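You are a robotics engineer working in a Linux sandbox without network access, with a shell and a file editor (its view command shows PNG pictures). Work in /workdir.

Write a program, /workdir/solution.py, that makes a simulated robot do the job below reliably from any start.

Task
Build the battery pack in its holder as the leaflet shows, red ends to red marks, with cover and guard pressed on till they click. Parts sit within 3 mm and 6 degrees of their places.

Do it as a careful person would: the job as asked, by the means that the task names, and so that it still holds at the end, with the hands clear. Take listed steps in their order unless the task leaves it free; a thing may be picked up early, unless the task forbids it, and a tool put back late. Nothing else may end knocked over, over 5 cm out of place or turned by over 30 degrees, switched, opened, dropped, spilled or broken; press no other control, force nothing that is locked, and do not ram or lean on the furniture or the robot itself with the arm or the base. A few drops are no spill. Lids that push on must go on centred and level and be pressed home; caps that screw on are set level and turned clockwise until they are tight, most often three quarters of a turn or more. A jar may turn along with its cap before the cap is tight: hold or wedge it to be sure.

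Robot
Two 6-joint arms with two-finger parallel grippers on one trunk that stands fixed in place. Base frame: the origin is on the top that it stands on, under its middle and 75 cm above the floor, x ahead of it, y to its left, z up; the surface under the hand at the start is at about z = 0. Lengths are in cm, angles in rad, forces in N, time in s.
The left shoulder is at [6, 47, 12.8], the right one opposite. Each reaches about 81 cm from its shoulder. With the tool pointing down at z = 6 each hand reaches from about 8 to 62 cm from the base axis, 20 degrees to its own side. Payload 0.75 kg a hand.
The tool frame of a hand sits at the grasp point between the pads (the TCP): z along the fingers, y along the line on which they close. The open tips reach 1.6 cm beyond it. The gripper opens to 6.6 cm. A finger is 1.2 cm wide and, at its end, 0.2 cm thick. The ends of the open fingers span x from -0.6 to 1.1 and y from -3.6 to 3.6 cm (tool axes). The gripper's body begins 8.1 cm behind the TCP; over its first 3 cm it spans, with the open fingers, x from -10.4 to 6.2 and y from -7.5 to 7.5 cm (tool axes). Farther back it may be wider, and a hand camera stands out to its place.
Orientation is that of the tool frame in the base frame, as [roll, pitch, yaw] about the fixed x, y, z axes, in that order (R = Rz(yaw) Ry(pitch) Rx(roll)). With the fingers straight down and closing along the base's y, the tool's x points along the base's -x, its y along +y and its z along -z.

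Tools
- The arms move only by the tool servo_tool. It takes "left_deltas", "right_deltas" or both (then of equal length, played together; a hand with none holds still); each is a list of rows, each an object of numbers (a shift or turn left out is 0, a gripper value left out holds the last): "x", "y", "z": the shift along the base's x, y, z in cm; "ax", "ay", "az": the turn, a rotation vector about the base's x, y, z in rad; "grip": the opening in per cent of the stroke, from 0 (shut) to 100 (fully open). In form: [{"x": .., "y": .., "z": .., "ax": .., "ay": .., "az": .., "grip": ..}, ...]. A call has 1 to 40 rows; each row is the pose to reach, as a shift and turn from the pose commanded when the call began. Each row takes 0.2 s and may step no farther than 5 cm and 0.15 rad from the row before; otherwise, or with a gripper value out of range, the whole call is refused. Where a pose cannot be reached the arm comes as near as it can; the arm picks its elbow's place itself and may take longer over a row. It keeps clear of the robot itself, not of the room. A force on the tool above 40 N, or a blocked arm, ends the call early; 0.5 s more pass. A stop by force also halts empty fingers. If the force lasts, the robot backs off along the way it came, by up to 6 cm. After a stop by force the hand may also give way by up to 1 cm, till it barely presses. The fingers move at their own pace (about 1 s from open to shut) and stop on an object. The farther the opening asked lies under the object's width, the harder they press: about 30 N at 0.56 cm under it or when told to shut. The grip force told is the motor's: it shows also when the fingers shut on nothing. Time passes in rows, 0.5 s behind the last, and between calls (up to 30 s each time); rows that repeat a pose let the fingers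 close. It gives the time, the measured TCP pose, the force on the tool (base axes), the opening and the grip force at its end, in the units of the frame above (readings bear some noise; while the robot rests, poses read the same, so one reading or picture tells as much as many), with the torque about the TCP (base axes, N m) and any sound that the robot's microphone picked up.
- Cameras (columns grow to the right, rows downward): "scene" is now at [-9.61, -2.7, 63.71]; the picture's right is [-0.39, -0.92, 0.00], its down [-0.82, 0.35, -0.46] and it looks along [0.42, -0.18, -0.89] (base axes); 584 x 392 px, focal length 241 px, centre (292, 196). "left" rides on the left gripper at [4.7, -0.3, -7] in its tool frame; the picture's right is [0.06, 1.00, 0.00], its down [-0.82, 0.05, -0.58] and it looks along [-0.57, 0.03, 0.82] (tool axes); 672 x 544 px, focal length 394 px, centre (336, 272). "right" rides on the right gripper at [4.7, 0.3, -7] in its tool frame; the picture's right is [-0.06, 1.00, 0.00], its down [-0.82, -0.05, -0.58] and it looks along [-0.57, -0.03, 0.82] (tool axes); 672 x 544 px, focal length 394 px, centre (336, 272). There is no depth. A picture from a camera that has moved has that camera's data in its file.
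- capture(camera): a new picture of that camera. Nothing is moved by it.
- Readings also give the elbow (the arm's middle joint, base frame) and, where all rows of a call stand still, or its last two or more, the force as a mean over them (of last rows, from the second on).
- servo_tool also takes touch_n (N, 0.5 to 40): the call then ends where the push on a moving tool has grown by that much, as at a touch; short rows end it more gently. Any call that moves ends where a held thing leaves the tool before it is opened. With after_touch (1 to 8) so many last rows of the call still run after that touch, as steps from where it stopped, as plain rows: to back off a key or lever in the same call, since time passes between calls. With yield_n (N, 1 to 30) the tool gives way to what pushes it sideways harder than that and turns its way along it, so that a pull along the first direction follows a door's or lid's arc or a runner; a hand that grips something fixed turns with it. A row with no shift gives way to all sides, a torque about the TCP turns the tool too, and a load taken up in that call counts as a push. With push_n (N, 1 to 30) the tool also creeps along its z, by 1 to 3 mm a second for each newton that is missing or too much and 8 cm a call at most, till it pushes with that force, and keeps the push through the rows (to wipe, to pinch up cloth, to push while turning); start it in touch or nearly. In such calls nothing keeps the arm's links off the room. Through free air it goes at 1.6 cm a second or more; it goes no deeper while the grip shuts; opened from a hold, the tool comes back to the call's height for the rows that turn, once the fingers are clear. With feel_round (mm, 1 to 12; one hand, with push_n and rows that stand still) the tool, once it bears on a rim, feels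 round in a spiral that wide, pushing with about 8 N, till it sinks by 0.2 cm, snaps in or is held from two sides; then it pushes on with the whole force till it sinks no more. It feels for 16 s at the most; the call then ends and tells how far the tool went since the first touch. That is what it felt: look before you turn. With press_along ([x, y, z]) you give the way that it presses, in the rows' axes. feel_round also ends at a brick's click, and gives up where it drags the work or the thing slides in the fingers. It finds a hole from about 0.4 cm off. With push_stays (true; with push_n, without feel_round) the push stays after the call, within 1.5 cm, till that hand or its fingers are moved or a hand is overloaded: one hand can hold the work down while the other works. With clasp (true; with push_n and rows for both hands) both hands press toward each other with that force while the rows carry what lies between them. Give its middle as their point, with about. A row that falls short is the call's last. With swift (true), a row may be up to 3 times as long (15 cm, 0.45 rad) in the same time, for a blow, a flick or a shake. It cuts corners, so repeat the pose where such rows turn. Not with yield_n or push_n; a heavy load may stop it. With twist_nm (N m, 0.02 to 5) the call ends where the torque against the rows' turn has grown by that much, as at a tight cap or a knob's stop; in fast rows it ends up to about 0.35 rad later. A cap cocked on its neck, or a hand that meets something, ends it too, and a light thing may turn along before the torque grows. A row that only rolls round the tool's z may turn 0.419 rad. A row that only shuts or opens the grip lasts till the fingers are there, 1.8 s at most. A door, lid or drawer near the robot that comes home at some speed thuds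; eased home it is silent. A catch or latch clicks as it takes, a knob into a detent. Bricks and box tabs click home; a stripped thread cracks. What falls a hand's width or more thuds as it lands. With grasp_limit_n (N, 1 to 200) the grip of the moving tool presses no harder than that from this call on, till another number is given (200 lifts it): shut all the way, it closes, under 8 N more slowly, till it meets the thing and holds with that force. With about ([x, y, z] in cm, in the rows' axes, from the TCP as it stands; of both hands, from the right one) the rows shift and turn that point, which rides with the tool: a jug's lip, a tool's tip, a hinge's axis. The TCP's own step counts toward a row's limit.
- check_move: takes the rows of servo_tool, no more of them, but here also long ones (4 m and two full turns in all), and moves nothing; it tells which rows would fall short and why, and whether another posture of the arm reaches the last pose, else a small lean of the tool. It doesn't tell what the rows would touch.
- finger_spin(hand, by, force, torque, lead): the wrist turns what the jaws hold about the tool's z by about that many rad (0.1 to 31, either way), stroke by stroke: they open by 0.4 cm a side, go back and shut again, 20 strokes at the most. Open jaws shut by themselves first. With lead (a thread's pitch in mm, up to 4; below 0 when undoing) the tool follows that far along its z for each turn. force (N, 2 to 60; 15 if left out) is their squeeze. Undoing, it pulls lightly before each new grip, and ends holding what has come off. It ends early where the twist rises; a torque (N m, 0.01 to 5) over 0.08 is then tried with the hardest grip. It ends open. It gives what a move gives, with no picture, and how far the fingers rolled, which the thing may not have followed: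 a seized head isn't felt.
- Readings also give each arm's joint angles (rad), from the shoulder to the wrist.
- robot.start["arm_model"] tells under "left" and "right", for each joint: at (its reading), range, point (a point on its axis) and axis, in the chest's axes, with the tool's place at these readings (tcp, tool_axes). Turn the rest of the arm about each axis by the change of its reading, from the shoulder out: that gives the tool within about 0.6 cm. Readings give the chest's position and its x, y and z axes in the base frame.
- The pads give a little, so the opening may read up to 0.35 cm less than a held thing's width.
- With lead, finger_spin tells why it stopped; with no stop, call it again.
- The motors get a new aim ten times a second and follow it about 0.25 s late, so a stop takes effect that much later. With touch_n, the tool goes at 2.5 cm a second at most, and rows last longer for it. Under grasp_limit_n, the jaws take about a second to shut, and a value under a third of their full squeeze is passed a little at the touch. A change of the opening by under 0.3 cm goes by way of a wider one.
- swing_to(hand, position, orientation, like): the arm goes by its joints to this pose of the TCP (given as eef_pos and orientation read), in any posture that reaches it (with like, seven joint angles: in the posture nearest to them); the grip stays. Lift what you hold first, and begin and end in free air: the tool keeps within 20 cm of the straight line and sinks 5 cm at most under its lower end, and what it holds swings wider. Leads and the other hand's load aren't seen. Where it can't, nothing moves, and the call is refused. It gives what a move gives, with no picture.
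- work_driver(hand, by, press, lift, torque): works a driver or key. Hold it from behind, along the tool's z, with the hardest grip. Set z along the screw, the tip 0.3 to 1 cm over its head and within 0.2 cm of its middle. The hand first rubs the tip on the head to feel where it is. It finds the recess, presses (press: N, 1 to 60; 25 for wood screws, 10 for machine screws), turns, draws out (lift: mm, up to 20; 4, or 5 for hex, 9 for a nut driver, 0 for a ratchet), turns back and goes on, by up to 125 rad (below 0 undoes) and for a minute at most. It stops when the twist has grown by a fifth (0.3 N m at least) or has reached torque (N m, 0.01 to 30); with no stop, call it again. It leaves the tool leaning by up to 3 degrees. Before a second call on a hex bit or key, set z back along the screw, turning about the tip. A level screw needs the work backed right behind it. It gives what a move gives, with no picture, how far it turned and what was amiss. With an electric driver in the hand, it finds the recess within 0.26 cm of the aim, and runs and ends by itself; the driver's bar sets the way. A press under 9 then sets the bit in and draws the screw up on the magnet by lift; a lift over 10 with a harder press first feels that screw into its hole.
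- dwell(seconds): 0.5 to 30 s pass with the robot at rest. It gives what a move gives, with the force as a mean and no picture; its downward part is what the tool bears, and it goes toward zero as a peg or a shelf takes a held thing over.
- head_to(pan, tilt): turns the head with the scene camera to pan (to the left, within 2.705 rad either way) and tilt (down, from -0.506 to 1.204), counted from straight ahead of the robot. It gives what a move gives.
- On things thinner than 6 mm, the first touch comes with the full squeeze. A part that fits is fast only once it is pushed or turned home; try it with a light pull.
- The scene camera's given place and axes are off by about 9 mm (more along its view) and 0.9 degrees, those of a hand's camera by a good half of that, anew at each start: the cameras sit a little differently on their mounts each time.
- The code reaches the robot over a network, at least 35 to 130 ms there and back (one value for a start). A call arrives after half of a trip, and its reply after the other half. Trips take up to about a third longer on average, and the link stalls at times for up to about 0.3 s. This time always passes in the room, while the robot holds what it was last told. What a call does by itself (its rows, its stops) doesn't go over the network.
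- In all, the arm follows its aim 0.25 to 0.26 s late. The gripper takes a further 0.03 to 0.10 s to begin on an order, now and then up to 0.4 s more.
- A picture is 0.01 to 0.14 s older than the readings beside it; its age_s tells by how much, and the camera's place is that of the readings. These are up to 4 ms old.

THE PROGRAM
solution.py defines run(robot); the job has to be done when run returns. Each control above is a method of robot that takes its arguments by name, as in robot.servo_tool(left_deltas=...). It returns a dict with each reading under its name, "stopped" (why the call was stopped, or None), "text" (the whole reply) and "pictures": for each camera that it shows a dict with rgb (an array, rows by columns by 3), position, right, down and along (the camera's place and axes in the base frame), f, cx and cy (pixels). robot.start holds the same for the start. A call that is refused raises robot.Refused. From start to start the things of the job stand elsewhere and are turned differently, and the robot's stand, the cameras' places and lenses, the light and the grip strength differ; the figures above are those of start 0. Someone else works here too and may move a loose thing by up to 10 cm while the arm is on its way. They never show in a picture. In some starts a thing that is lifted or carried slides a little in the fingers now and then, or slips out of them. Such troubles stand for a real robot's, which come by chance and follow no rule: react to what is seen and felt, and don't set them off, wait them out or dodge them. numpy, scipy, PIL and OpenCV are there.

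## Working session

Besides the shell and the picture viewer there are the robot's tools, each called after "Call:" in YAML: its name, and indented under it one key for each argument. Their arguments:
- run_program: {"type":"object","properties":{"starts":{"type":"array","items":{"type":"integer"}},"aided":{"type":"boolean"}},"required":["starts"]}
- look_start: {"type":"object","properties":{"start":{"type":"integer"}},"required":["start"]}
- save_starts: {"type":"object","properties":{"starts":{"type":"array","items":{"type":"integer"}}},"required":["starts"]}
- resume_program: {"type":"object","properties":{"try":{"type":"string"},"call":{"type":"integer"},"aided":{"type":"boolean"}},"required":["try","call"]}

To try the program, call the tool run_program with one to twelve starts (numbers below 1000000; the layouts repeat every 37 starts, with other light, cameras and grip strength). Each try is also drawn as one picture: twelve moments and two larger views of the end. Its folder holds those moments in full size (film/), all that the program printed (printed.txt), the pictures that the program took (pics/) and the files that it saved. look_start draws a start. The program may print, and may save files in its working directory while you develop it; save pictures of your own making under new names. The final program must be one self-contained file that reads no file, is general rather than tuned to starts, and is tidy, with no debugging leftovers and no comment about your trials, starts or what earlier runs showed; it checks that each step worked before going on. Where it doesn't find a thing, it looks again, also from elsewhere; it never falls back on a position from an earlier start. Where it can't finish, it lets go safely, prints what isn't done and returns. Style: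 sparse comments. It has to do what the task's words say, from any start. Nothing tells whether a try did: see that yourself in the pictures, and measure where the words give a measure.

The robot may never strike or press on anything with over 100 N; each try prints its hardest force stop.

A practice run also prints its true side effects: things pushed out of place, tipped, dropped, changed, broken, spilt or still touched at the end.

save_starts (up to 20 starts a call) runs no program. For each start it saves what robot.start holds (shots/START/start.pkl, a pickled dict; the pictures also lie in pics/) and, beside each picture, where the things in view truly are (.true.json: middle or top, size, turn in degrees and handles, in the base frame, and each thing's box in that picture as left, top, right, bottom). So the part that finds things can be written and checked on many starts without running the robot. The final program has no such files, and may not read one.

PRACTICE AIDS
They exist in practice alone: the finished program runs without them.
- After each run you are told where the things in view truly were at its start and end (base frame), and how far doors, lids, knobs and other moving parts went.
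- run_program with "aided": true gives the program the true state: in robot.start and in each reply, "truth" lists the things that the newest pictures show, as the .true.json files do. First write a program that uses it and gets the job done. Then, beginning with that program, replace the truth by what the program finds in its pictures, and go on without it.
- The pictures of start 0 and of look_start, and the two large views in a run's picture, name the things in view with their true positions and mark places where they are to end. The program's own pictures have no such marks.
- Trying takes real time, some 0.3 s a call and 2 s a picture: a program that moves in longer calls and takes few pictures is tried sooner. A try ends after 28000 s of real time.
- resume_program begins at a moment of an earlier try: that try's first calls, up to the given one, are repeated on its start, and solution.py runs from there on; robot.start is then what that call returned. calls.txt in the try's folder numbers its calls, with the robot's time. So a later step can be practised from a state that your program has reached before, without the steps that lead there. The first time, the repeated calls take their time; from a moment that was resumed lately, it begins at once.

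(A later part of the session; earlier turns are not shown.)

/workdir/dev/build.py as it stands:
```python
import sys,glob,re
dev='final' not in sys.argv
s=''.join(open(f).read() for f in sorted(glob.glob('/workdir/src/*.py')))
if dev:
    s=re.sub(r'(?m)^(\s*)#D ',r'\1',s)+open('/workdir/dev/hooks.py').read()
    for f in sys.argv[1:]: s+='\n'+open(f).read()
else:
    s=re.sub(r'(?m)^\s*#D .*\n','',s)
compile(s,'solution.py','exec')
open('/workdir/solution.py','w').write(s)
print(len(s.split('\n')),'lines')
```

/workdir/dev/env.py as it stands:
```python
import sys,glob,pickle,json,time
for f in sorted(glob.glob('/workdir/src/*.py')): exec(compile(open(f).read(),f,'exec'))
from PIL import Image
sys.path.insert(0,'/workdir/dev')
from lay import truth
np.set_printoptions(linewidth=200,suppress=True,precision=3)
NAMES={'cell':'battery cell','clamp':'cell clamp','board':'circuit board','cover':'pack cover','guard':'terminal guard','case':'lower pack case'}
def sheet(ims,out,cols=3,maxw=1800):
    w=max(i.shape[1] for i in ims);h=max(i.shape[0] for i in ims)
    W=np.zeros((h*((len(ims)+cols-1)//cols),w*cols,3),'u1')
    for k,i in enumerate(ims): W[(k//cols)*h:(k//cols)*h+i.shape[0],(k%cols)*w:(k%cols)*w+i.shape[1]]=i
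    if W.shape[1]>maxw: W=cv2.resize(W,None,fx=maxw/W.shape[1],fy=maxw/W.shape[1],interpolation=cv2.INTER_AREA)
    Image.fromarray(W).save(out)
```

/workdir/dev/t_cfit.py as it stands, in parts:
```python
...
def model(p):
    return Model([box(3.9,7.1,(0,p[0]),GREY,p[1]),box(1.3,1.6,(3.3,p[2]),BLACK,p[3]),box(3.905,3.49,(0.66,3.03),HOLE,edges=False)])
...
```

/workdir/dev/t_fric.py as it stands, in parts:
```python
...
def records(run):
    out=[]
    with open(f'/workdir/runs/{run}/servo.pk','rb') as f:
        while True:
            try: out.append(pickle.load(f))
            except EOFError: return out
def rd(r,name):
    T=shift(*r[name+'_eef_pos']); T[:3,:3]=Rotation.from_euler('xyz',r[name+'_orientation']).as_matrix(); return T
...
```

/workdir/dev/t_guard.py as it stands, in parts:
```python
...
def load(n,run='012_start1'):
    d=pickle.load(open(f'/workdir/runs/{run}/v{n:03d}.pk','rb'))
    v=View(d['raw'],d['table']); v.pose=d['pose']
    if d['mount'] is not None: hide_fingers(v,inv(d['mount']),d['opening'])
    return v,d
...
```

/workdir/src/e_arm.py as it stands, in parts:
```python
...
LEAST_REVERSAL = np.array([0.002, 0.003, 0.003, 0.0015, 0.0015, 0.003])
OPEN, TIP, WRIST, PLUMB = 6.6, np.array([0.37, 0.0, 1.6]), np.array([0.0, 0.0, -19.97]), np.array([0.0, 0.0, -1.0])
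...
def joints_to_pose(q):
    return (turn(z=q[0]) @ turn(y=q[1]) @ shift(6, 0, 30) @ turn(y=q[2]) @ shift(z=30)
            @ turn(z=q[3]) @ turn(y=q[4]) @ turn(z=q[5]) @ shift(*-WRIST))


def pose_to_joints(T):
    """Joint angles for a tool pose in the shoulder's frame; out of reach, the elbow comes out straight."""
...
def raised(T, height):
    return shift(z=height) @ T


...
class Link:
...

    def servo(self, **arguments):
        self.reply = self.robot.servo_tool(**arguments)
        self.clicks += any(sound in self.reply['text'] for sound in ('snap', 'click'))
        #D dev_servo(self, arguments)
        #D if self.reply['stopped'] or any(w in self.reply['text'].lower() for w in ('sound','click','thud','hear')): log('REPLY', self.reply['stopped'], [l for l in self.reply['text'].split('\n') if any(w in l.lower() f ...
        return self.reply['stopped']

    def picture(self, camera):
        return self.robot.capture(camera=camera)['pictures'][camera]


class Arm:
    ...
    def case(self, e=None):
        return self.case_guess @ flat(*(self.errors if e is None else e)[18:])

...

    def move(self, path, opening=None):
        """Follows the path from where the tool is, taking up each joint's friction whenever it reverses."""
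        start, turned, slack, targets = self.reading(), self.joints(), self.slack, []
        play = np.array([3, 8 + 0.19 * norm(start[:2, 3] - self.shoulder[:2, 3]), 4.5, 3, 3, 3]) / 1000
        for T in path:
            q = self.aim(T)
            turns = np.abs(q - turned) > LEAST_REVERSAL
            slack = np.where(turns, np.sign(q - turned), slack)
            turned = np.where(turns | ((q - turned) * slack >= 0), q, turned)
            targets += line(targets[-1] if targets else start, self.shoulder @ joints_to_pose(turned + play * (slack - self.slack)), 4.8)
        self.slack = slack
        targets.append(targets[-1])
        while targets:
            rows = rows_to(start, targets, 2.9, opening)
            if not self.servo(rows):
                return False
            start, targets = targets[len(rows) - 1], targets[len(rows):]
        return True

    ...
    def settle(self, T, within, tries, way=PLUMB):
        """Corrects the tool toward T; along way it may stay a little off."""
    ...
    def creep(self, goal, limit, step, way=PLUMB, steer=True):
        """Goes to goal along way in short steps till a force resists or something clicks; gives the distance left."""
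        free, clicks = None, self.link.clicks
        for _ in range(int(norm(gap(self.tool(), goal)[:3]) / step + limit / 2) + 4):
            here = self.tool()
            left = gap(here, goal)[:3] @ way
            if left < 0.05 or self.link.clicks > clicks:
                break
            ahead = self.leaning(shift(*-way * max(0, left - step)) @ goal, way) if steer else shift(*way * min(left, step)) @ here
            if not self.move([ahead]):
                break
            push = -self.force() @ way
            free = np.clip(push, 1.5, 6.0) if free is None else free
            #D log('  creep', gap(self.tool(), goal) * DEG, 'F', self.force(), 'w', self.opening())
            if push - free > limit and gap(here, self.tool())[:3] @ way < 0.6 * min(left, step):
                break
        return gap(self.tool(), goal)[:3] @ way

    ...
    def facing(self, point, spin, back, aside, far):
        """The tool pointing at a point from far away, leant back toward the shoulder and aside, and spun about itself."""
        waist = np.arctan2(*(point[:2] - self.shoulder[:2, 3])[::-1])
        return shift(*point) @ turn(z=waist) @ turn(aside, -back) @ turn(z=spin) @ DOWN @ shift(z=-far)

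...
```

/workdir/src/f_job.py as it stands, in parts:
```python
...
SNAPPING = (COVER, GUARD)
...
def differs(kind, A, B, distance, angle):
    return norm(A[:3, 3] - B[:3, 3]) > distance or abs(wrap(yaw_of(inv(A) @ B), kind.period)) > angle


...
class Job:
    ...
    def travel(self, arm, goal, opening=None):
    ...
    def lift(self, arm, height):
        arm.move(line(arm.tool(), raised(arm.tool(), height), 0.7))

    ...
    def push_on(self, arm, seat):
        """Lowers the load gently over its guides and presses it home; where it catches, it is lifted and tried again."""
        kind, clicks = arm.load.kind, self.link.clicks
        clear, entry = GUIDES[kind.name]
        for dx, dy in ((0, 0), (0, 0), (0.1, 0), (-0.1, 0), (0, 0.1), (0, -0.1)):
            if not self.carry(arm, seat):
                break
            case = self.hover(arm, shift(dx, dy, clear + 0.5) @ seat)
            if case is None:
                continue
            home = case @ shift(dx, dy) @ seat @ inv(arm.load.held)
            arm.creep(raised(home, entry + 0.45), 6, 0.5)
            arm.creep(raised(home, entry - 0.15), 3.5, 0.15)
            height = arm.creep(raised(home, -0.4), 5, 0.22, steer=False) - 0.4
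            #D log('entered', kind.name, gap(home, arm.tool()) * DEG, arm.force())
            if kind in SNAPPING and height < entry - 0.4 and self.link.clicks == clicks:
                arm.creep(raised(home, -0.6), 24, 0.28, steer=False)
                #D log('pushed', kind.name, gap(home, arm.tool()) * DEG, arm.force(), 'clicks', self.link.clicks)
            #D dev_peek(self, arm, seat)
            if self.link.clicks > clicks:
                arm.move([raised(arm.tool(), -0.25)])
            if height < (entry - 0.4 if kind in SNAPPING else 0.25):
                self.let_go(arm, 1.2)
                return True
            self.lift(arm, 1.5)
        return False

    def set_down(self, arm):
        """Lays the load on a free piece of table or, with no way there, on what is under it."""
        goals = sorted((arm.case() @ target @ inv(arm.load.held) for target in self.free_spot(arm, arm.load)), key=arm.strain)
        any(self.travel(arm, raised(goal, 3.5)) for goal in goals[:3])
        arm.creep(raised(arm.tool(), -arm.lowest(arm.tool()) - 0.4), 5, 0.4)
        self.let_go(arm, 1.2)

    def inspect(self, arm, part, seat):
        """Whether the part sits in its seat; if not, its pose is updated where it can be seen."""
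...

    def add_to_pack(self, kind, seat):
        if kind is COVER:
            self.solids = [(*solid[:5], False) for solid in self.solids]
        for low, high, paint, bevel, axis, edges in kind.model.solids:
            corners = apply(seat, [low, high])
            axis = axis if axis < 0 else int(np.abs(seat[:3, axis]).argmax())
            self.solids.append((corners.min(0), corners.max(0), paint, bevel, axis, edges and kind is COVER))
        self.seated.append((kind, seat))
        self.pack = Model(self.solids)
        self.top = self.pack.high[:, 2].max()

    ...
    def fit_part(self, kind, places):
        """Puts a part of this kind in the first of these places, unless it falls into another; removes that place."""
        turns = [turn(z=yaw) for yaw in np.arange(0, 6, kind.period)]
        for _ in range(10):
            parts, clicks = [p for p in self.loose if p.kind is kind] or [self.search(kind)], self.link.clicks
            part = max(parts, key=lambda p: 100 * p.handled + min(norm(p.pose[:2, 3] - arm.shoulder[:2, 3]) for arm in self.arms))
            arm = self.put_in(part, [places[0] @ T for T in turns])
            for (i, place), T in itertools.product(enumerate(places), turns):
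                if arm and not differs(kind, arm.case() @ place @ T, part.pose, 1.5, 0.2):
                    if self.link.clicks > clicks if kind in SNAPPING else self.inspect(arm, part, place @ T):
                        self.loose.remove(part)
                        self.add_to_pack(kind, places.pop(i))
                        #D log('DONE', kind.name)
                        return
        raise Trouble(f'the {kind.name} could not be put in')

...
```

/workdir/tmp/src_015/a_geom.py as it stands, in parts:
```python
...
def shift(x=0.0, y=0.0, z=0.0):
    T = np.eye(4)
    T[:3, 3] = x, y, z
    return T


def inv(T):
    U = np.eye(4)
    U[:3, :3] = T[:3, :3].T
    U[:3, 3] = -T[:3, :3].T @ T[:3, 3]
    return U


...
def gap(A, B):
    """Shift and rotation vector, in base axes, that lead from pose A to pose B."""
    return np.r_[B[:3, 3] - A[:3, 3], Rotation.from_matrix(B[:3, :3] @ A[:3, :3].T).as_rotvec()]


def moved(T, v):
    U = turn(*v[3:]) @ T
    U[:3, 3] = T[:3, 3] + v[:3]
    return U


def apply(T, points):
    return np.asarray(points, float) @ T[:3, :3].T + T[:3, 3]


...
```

```bash
cd /workdir; cat dev/t_fric.py; ls dev
```

```text
import sys; sys.path.insert(0,'/workdir/dev')
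from env import *
def records(run):
    out=[]
    with open(f'/workdir/runs/{run}/servo.pk','rb') as f:
        while True:
            try: out.append(pickle.load(f))
            except EOFError: return out
def rd(r,name):
    T=shift(*r[name+'_eef_pos']); T[:3,:3]=Rotation.from_euler('xyz',r[name+'_orientation']).as_matrix(); return T
def series(run,s,name):
    st=pickle.load(open(f'/workdir/shots/{s}/start.pkl','rb'))
    sh=shift(6,47 if name=='left' else -47,12.8)
    cmd=rd(st,name); rows=[]; qp=pose_to_joints(inv(sh)@cmd); cp=qp
    for a,r in records(run):
        if name+'_deltas' not in a: continue
        l=a[name+'_deltas'][-1]
        cmd=moved(cmd,np.array([l[k] for k in ('x','y','z','ax','ay','az')]))
        c=pose_to_joints(inv(sh)@cmd); q=pose_to_joints(inv(sh)@rd(r,name))
        rows.append((r['time'],len(a[name+'_deltas']),c-cp,q-qp,c-q,q,r['stopped'],r[name+'_wrist_force'])); qp,cp=q,c
    return rows
if __name__=='__main__':
  np.set_printoptions(precision=0,formatter={'float':lambda v:f'{v:5.0f}'})
  for t,n,dc,dq,e,q,st,F in series('014_start1',1,'left'):
    if t>150: print(f'{t:5.1f} {n:2d}','dc',np.clip(dc*1e3,-999,999),'dq',np.clip(dq*1e3,-999,999),'e',e*1e3,f'{q[1]:.2f} {q[2]:.2f}',st or '')
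armfit.py
armfit2.py
armfit3.py
ba.py
ba_case.py
ba_case2.py
ba_parts.py
base0.py
build.py
col.py
env.py
ev.sh
fing.py
fing2.py
hooks.py
kin0.py
lay.py
mont.py
old_b_vision.py
sv.py
t1.py
t_cfit.py
t_cfit2.py
t_col.py
t_cov4.py
t_cover.py
t_cover2.py
t_cover3.py
t_fric.py
t_gfit.py
t_guard.py
t_gz.py
t_insp.py
t_lin.py
t_spot.py
t_tab.py
x_feel.py
```

```bash
cd /workdir; cat > dev/t_tau.py <<'E'
import sys; sys.path.insert(0,'/workdir/dev')
from t_fric import *
def jac(q):
    T=joints_to_pose(q); return np.column_stack([gap(T,joints_to_pose(q+1e-6*d))*1e6 for d in np.eye(6)])
def series2(run,s,name):
    st=pickle.load(open(f'/workdir/shots/{s}/start.pkl','rb'))
    sh=shift(6,47 if name=='left' else -47,12.8)
    cmd=rd(st,name); rows=[]; qp=pose_to_joints(inv(sh)@cmd); cp=qp
    for a,r in records(run):
        if name+'_deltas' not in a: continue
        l=a[name+'_deltas'][-1]
        cmd=moved(cmd,np.array([l[k] for k in ('x','y','z','ax','ay','az')]))
        c=pose_to_joints(inv(sh)@cmd); q=pose_to_joints(inv(sh)@rd(r,name))
        J=jac(q); w=np.r_[np.array(r[name+'_wrist_force'])/100,r[name+'_ft_torque']]
        rows.append((r['time'],len(a[name+'_deltas']),c-cp,q-qp,c-q,q,r['stopped'],J.T@w)); qp,cp=q,c
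    return rows
if __name__=='__main__':
  run,s,name,t0,t1=sys.argv[1],int(sys.argv[2]),sys.argv[3],float(sys.argv[4]),float(sys.argv[5])
  f=lambda v,k=0:'['+' '.join(f'{x:4.0f}' if k==0 else f'{x:5.2f}' for x in v)+']'
  for t,n,dc,dq,e,q,st,tau in series2(run,s,name):
    if t0<t<t1: print(f'{t:5.1f} {n:2d}','dc',f(np.clip(dc*1e3,-999,999)[:5]),'dq',f(np.clip(dq*1e3,-999,999)[:5]),'e',f(e[:5]*1e3),'tau',f(tau[:5],1),st or '')
E
grep -n "plan guard" runs/018_start1/printed.txt; python3 dev/t_tau.py 018_start1 1 right 332 374
```

```text
70: 144.6 plan guard right 0.04 pick [ 0.    0.37  1.9  -2.22  2.22  0.  ] width 3.3 True
72: 150.9 plan guard right 0.0 pick [0.37 0.   1.9  0.   3.14 0.  ] width 3.9 True
332.6  4 dc [  -0  -49  -36    0   48] dq [   1   -1  -18    0   37] e [  -1  -24  -18    0    8] tau [-0.14  2.00  1.15  0.07 -0.16] 
334.2  4 dc [   0  -14  -61   -0   52] dq [   1  -15  -61   -1   57] e [  -2  -22  -17    1    2] tau [-0.07  1.22  0.86  0.02  0.13] 
335.8  2 dc [  -0   36   35   10  -19] dq [  -2   -1   28    9  -22] e [  -1   15  -11    2    6] tau [-0.44 -0.92 -0.69 -0.24  0.01] 
336.9  2 dc [  -0    4   12   -8  -20] dq [   0    2   10   -4  -17] e [  -1   16   -9   -2    3] tau [-0.23 -0.58 -0.67 -0.10 -0.16] 
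337.9  2 dc [  -0    4   12    8  -16] dq [  -1    6   10    2  -16] e [  -0   15   -6    4    4] tau [ 0.50 -1.41 -1.18  0.08 -0.15] 
338.9  2 dc [  -0    4   12    0  -13] dq [  -0    0   17    1  -15] e [  -0   19  -12    4    6] tau [-0.04 -1.26 -1.00 -0.07 -0.11] 
339.9  2 dc [  13    6  -13  -21   -0] dq [  10    9   -3  -17   -3] e [   2   17  -23   -0    9] tau [ 0.30  0.88  2.63  0.25  1.57] 
341.5  2 dc [ -14   -0   13   19   -4] dq [  -8   -0    8   13   -8] e [  -4   17  -17    5   13] tau [ 0.18 -0.02  0.49  0.06  0.30] 
342.6  2 dc [  -0  -38  -16   -8   15] dq [  -0    0  -12   -4   16] e [  -4  -21  -21    2   12] tau [ 0.27  1.73  0.90  0.23 -0.25] 
343.6  2 dc [   0   -0    0    9    0] dq [  -1    0   -9    2    9] e [  -3  -22  -12    9    2] tau [ 0.06  2.01  1.39  0.05  0.04] 
344.6  2 dc [   0   -0    0    3    1] dq [  -1   -0   -0    9    4] e [  -2  -21  -12    3   -1] tau [-0.19  1.15  0.72 -0.09 -0.09] 
345.7  2 dc [  -0   -1   16   -9  -18] dq [  -1   -1    7   -3  -16] e [  -2  -21   -3   -2   -2] tau [ 0.16 -0.07 -2.08  0.05 -1.53] 
346.7  2 dc [   0   -0    3   -0    0] dq [   0   -0    3   -8   -2] e [  -2  -21   -3    6    0] tau [ 0.27 -0.29 -2.36  0.06 -1.64] 
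347.8  2 dc [   0   -0    1   15    0] dq [   0   -1    4   18   -2] e [  -2  -19   -5    3    2] tau [ 0.30  0.05 -1.01  0.07 -0.90] 
348.8  2 dc [  -0   -0    3  -14   -5] dq [  -0   -0    4  -13   -4] e [  -2  -19   -6    2    2] tau [-0.16 -0.33 -2.37 -0.15 -1.64] 
349.8  2 dc [  -0   -0    3   10   -6] dq [  -1   -0    1    9   -3] e [  -1  -19   -4    3   -1] tau [ 0.05  0.01 -1.55 -0.03 -1.18] 
350.9  2 dc [  -0   -0    3   -8   -4] dq [   1   -0    2   -8   -4] e [  -2  -19   -3    3   -1] tau [ 0.01 -0.01 -1.97 -0.04 -1.47] 
352.1  2 dc [   0   -0    3   10   -3] dq [  -0   -2   10   10   -9] e [  -1  -17  -10    4    5] tau [ 0.09 -0.28 -2.18 -0.10 -1.51] 
353.2  2 dc [  -0   -0    3  -11   -7] dq [  -1   -0    0   -8   -2] e [  -1  -17   -7    1    1] tau [-0.21 -0.25 -1.38 -0.07 -0.85] 
354.2  2 dc [  -0   -0    3   10   -4] dq [   0   -1    3    9   -5] e [  -1  -16   -7    2    1] tau [ 0.38  0.10 -1.76  0.05 -1.34] 
355.3  2 dc [  -0   -0    3  -11   -3] dq [  -0    1    4   -8   -5] e [  -1  -16   -8   -1    3] tau [ 0.46 -0.49 -2.16  0.16 -1.38] 
356.3  2 dc [  -0   -0    1    9   -1] dq [   0    0   -0    0    0] e [  -2  -17   -6    9    2] tau [-0.40 -0.36 -2.10 -0.23 -1.36] 
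357.4  2 dc [  -0   -0    1    3   -1] dq [   0   -2    3    6   -0] e [  -2  -14   -8    6    1] tau [ 0.04  1.17  0.49  0.04 -0.27] 
358.4  2 dc [  -0   -0    5    0   -6] dq [  -0   -3    6   -0  -11] e [  -2  -12  -10    6    6] tau [ 0.08 -1.43 -2.60 -0.10 -1.23] 
359.5  2 dc [  -0   -0    4    0   -6] dq [  -0   -1    1    1   -2] e [  -1  -11   -6    5    2] tau [-0.04 -0.92 -2.41 -0.15 -1.32] 
360.5  2 dc [  -0   -0    4    0   -6] dq [   1    0    3   -1   -5] e [  -2  -12   -5    7    0] tau [ 0.49 -0.36 -1.67  0.12 -1.03] 
361.6  2 dc [  -0   -0    4    0   -6] dq [  -0   -2    6    1   -5] e [  -2  -10   -6    6   -1] tau [-0.16 -0.76 -1.86 -0.15 -0.99] 
362.6  2 dc [  -0   -0    4    0   -6] dq [   0    0    0    0    0] e [  -2  -10   -1    6   -7] tau [ 0.11 -0.21 -1.44 -0.03 -0.92] 
363.6  2 dc [  -0   -0    4    0   -6] dq [  -2    1    7    4  -11] e [  -0  -10   -3    2   -3] tau [-0.01 -0.71 -1.99 -0.12 -1.12] 
364.7  2 dc [  -0   -0    4    0   -6] dq [  -1   -0   10    1  -12] e [   0  -10   -9    1    3] tau [ 0.22  0.12 -1.63  0.09 -1.22] 
365.7  2 dc [  -0   -0    4    0   -6] dq [   0   -1    5   -1   -7] e [  -0  -10  -10    2    3] tau [ 0.15 -0.11 -1.77  0.01 -1.21] 
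366.8  2 dc [  -0   -0    4    0   -6] dq [  -0   -1    2    0   -2] e [   0   -9   -8    2   -1] tau [-0.02 -0.68 -2.20 -0.07 -1.29] 
367.8  2 dc [  -0   -0    4    0   -6] dq [   0    1    6   -0   -9] e [   0  -10   -9    2    2] tau [-0.05 -0.22 -1.90 -0.05 -1.24] 
368.8  2 dc [  -0   -0    4    0   -6] dq [   0   -0   -0    0    0] e [   0  -10   -5    2   -5] tau [ 0.03 -0.28 -1.28 -0.02 -0.77] 
369.9  2 dc [  -0   -0    4    0   -6] dq [   1   -1    7   -2  -12] e [  -1   -9   -8    3    1] tau [-0.58 -0.34 -1.47 -0.28 -0.86] 
370.9  2 dc [  -0   -0    4    0   -6] dq [  -0   -0    1   -0   -0] e [  -1   -9   -4    3   -5] tau [ 0.25 -0.73 -1.27  0.10 -0.54] 
372.0  2 dc [  -0   -0    5    0   -8] dq [  -1   -1    7    1  -10] e [  -0   -8   -6    2   -3] tau [-0.20 -0.96 -1.53 -0.13 -0.42] 
373.3  2 dc [  -0   -0    5    0   -7] dq [   0    0    0   -0   -0] e [  -0   -8   -2    2  -10] tau [-0.11 -1.41 -2.09 -0.11 -0.57] 
```

```bash
cd /workdir; grep -h "TOUCH 0 0\|TRIAL 0 0\|entered" runs/018_*/printed.txt | cut -c1-120; cat > dev/t_stick.py <<'E'
import sys; sys.path.insert(0,'/workdir/dev')
from t_tau import *
import matplotlib
E
python3 -c "import matplotlib" 2>&1 | tail -1
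cat > dev/t_stick.py <<'E'
import sys; sys.path.insert(0,'/workdir/dev')
from t_tau import *
np.set_printoptions(precision=1,suppress=True,linewidth=160)
for run,s in (('018_start1',1),('018_start15',15),('018_start32',32),('015_start27',27)):
  for name in ('left','right'):
    R=series2(run,s,name)
    if len(R)<100: continue
    print(run,name,len(R))
    n=np.array([r[1] for r in R]); dc,dq,e=(np.array([r[k] for r in R])*1e3 for k in (2,3,4))
    small=(n<=2)&(np.abs(dc).max(1)<80)
    for j in range(6):
        # pairs of successive small moves in which the joint moved: change of e against change of direction
        mv=np.abs(dq[:,j])>(3 if j else 2.5)
        same,rev,stuck=[],[],[]
        last=None
        for i in range(len(R)):
            if not small[i]: last=None; continue
            if mv[i]:
                if last is not None:
                    (same if np.sign(dq[i,j])==np.sign(dq[last,j]) else rev).append((e[i,j]-e[last,j])*np.sign(dq[i,j]))
                last=i
            elif last is not None: stuck.append((e[i,j]-e[last,j])*np.sign(dq[last,j]))
        pc=lambda v:np.percentile(v,[10,25,50,75,90]) if len(v)>3 else ''
        print('  j',j,'same',len(same),pc(same),'rev',len(rev),pc(rev),'stuck',len(stuck),pc(stuck))
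E
python3 dev/t_stick.py
```

```text
 139.4 entered cover [-0.06  0.01  0.01  0.35 -0.75  0.  ] [ 1.9  2.3 10.7]
 186.1 TOUCH 0 0 [-0.03 -0.04  1.05 -0.02  0.04 -0.03] [1.7 2.9 2.1]
 188.1 TRIAL 0 0 [-0.04  0.01  0.81 -0.02  0.03  0.  ] [0.2 0.  1.7]
 233.9 TOUCH 0 0.1 [ 0.02  0.11  1.16  0.07  0.13 -0.3 ] [-0.8 -2.9  1.7]
 236.0 TRIAL 0 0.1 [ 0.05  0.16  1.12  0.3   0.14 -0.36] [ 1.   2.6 10.7]
 308.4 TOUCH 0 0.2 [ 0.02  0.18  1.14 -0.23  0.02  0.04] [-0.4 -1.   3.4]
 309.4 TRIAL 0 0.2 [ 0.05  0.23  1.11 -0.05 -0.09  0.03] [ 2.2  3.1 12.4]
 370.9 entered guard [-0.04  0.05  0.07  2.36 -0.44  0.06] [1.  3.3 1.5]
 125.5 entered cover [-0.    0.07  0.07  0.01  0.56 -0.21] [1.2 3.  5.7]
 179.8 TOUCH 0 0 [-0.    0.13  1.17  0.43  0.52 -0.25] [0.5 1.6 2.4]
 181.8 TRIAL 0 0 [-0.02  0.13  1.11  0.53  0.63 -0.35] [ 3.8  3.4 14.4]
 225.0 TOUCH 0 0.1 [-0.01  0.12  1.12  0.69  0.56 -0.18] [0.7 2.2 4.7]
 225.9 TRIAL 0 0.1 [-0.02  0.17  1.09  0.75  0.56 -0.19] [ 3.5  4.1 12.8]
 299.4 TOUCH 0 0.2 [-0.04  0.22  1.11 -0.69  0.12  0.05] [1.8 0.3 2.1]
 301.4 TRIAL 0 0.2 [-0.06  0.28  1.07 -0.53  0.19 -0.11] [ 3.2  2.8 13.1]
 342.4 entered guard [ 0.03 -0.02 -0.14 -0.03 -0.96  0.03] [1.5 1.5 7.8]
 138.2 entered cover [ 0.06 -0.01  0.07  0.85  0.07 -0.15] [0.4 2.7 9.5]
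 181.6 TOUCH 0 0 [ 0.05 -0.02  1.05 -0.09 -0.49 -0.25] [2.2 3.2 2.2]
 184.6 TRIAL 0 0 [ 0.06  0.02  0.75 -0.2  -0.54 -0.5 ] [-0.1 -1.9  0.5]
 254.5 TOUCH 0 0.1 [-0.1   0.06  1.15 -0.39 -0.23  0.23] [-2.1 -3.5  0. ]
 256.6 TRIAL 0 0.1 [-0.08  0.12  1.1  -0.06 -0.46 -0.04] [ 4.1  3.2 15.7]
 321.2 TOUCH 0 0.2 [ 0.09  0.24  1.13 -0.17 -0.02 -0.04] [1.8 3.  5.9]
 323.2 TRIAL 0 0.2 [ 0.1   0.25  1.09 -0.28 -0.13 -0.75] [ 5.4  6.  15.5]
 356.0 entered guard [ 0.07 -0.01 -0.17  0.41  0.47 -0.14] [1.4 2.2 5.6]
ModuleNotFoundError: No module named 'matplotlib'
018_start1 right 238
  j 0 same 4 [-3.1 -3.  -2.8 -2.5 -2.2] rev 5 [4.8 6.2 6.6 7.1 7.4] stuck 84 [-3.3 -2.4 -1.   0.5  1.1]
  j 1 same 31 [-2.7 -1.8  0.5  1.8  3.4] rev 2  stuck 125 [-33.3  -2.6  -0.1   1.8   3.2]
  j 2 same 92 [-5.4 -3.1 -0.7  1.9  3.9] rev 10 [ 2.8  6.9  9.6 10.8 11.2] stuck 74 [-2.7  0.4  2.8  4.4  7.4]
  j 3 same 12 [-5.4 -4.8 -3.2 -1.7  0.7] rev 48 [-1.4  1.1  3.4  5.2  6.2] stuck 100 [-9.2 -7.2 -0.4  1.5  4. ]
  j 4 same 110 [-5.5 -2.6 -0.2  2.6  4.3] rev 12 [-0.1  1.1  1.9  2.5  4.2] stuck 53 [-2.1 -0.9  2.   5.1  6.5]
  j 5 same 16 [-8.1 -6.7 -4.7 -3.3 -2.7] rev 29 [1.8 3.2 5.1 7.1 8.3] stuck 115 [-3.8 -1.7 -0.   0.8  1.5]
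018_start15 right 225
  j 0 same 3  rev 2  stuck 54 [-1.8 -1.2 -0.6  0.1  1.9]
  j 1 same 43 [-3.1 -2.2 -1.3  0.9  5.4] rev 4 [28.7 28.8 34.9 41.1 41.4] stuck 103 [-4.2 -1.1  1.   3.   5.7]
  j 2 same 77 [-6.  -3.6 -0.7  1.8  4.7] rev 11 [ 3.9  6.7 10.8 16.5 18.5] stuck 74 [-10.1  -0.    2.5   4.5   8.5]
  j 3 same 21 [-4.9 -4.  -2.3  0.1  0.7] rev 44 [-1.3  0.4  3.1  5.   6. ] stuck 95 [-8.6 -4.9 -0.6  0.9  2. ]
  j 4 same 99 [-4.9 -2.9 -0.7  2.9  5.2] rev 19 [-1.1  1.9  4.6  9.3 11.9] stuck 46 [-7.5 -1.5  3.1  4.5  7.1]
  j 5 same 23 [-5.8 -4.9 -3.  -0.1  4.1] rev 32 [-3.   0.7  3.5  5.6  7.6] stuck 100 [-3.2 -1.8  0.1  2.7  5.9]
018_start32 right 242
  j 0 same 3  rev 4 [2.9 3.  3.3 4.2 5.4] stuck 124 [-3.  -2.6 -1.3 -0.   0.4]
  j 1 same 25 [-2.9 -2.7 -1.   1.8  4.1] rev 5 [ 5.2 24.8 39.9 44.5 45. ] stuck 114 [-37.2  -6.5  -1.9   2.2   4.3]
  j 2 same 83 [-5.6 -3.5 -0.   3.1  6.1] rev 12 [ 5.5  7.9 10.2 11.6 16.9] stuck 80 [-13.   -0.4   3.1   5.3   8.5]
  j 3 same 24 [-4.7 -3.1 -0.6  0.8  2.6] rev 35 [2.6 3.2 5.4 6.3 7.2] stuck 114 [-9.  -7.5 -1.   0.8  3.1]
  j 4 same 107 [-6.8 -3.  -0.2  3.1  5.9] rev 21 [-5.9  0.2  3.3  5.6  9.9] stuck 50 [-8.6 -0.7  3.5  5.3  8.5]
  j 5 same 36 [-6.5 -4.9 -3.1  0.3  2.3] rev 34 [1.6 2.3 3.5 5.4 6.5] stuck 107 [-2.  -1.3  0.2  1.6  3.2]
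015_start27 left 224
  j 0 same 13 [-3.2 -1.6 -0.6  1.7  2.7] rev 13 [2.1 3.  3.7 4.7 7.9] stuck 71 [-5.4 -3.6 -1.1 -0.1  2. ]
  j 1 same 48 [-4.7 -3.5 -0.9  2.   3.6] rev 10 [32.6 36.5 42.6 44.2 45.4] stuck 63 [-3.7 -2.  -0.1  2.1  3.5]
  j 2 same 52 [-9.6 -4.9 -1.4  0.7  2.5] rev 30 [ 0.4  4.9  9.4 16.1 18.6] stuck 42 [-17.2 -14.4  -2.2   0.4   2. ]
  j 3 same 17 [-5.8 -4.  -3.6 -2.   1.1] rev 38 [-1.2 -0.8  1.6  3.9  5.7] stuck 72 [-8.1 -3.8 -1.6  0.1  1.3]
  j 4 same 69 [-6.6 -3.9 -1.2  1.8  3.9] rev 37 [ 0.2  1.8  4.8  8.4 11.7] stuck 27 [-13.9 -10.   -2.1   2.3   4.3]
  j 5 same 16 [-10.1  -6.2  -4.9  -0.6   3.2] rev 43 [-3.1  0.2  3.   4.8  7. ] stuck 69 [-9.8 -6.  -3.6 -0.5  1.6]
015_start27 right 113
  j 0 same 6 [-2.7 -2.3 -1.4  1.   2.4] rev 4 [3.2 4.5 6.1 7.3 7.7] stuck 47 [-5.  -3.  -2.2 -0.9  0.1]
  j 1 same 19 [-4.3 -2.2 -0.5  2.1  6.3] rev 2  stuck 37 [-5.8 -2.7 -0.2  4.3  7.9]
  j 2 same 37 [-8.6 -4.2 -0.8  1.7  5.3] rev 10 [ 2.6  6.8 11.3 15.5 30.6] stuck 12 [-5.7 -2.4  1.4  3.3  3.8]
  j 3 same 13 [-6.7 -6.2 -0.8  1.9  7.6] rev 8 [-1.  -0.7  2.3  4.5  5.5] stuck 33 [-8.  -6.7 -2.3 -1.4  3.3]
  j 4 same 39 [-6.  -1.6  0.1  2.3  6. ] rev 9 [ 0.1  2.   5.2 10.6 13.4] stuck 12 [-7.8 -2.1  1.1  5.4  6.2]
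  j 5 same 12 [-4.9 -3.2 -0.6  1.7  3.3] rev 20 [-2.   1.2  4.9  8.1 11.5] stuck 29 [-5.8 -3.3 -0.8  1.2  8.2]
```

```bash
cd /workdir; python3 - <<'E'
import re
p='src/e_arm.py'; s=open(p).read()
s=s.replace('''    def servo(self, **arguments):
        self.reply = self.robot.servo_tool(**arguments)
        self.clicks += any(sound in self.reply['text'] for sound in ('snap', 'click'))
''','''    def listen(self, reply):
        self.clicks += any(sound in reply['text'] for sound in ('snap', 'click'))
        return reply

    def servo(self, **arguments):
        self.reply = self.listen(self.robot.servo_tool(**arguments))
''')
s=s.replace("return self.robot.capture(camera=camera)['pictures'][camera]","return self.listen(self.robot.capture(camera=camera))['pictures'][camera]")
s=s.replace('''    def move(self, path, opening=None):
        """Follows the path from where the tool is, taking up each joint's friction whenever it reverses."""''','''    def move(self, path, opening=None, least=LEAST_REVERSAL):
        """Follows the path from where the tool is, taking up each joint's friction whenever it reverses."""''')
s=s.replace("4.5, 3, 3, 3]) / 1000","4.5, 2, 2.5, 2.5]) / 1000")
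s=s.replace("turns = np.abs(q - turned) > LEAST_REVERSAL","turns = np.abs(q - turned) > least")
s=s.replace("            if not self.move([ahead]):\n","            if not self.move([ahead], least=LEAST_REVERSAL * (1 if steer else 0.2)):\n")
open(p,'w').write(s)
p='src/f_job.py'; s=open(p).read()
s=s.replace("for dx, dy in ((0, 0), (0, 0), (0.1, 0), (-0.1, 0), (0, 0.1), (0, -0.1)):","for dx, dy in ((0, 0), (0, 0), (0, 0), (0.07, 0), (-0.07, 0), (0, 0.07), (0, -0.07)):")
s=s.replace('''    def set_down(self, arm):''','''    def press(self, arm, part):
        """Presses with the shut fingers on the middle of a part that has not clicked."""
        goal = arm.facing(apply(part.pose, [0, 0, part.kind.model.high[:, 2].max()]), 0, 0, 0, 0) @ shift(*-TIP)
        if self.travel(arm, raised(goal, 3), 0.0):
            arm.settle(raised(goal, 1.5), 0.1, 3)
            arm.creep(goal, 5, 0.4)
            arm.creep(raised(goal, -1.5), 24, 0.28, steer=False)
            self.lift(arm, 3)

    def set_down(self, arm):''')
s=s.replace('''                    if self.link.clicks > clicks if kind in SNAPPING else self.inspect(arm, part, place @ T):
''','''                    if self.is_home(arm, part, place @ T, clicks):
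''')
s=s.replace('''    def add_to_pack(self''','''    def is_home(self, arm, part, seat, clicks):
        if part.kind not in SNAPPING:
            return self.inspect(arm, part, seat)
        if self.link.clicks == clicks and not differs(part.kind, arm.case() @ seat, part.pose, 0.9, 0.05):
            self.press(arm, part)
        return self.link.clicks > clicks

    def add_to_pack(self''')
open(p,'w').write(s)
E
grep -h "heard" runs/01[5-8]*/printed.txt | sed 's/.*REPLY//' | sort | uniq -c; python3 dev/build.py; cp -r src tmp/src_019
```

```text
     12  None ['heard: snap']
1462 lines
```

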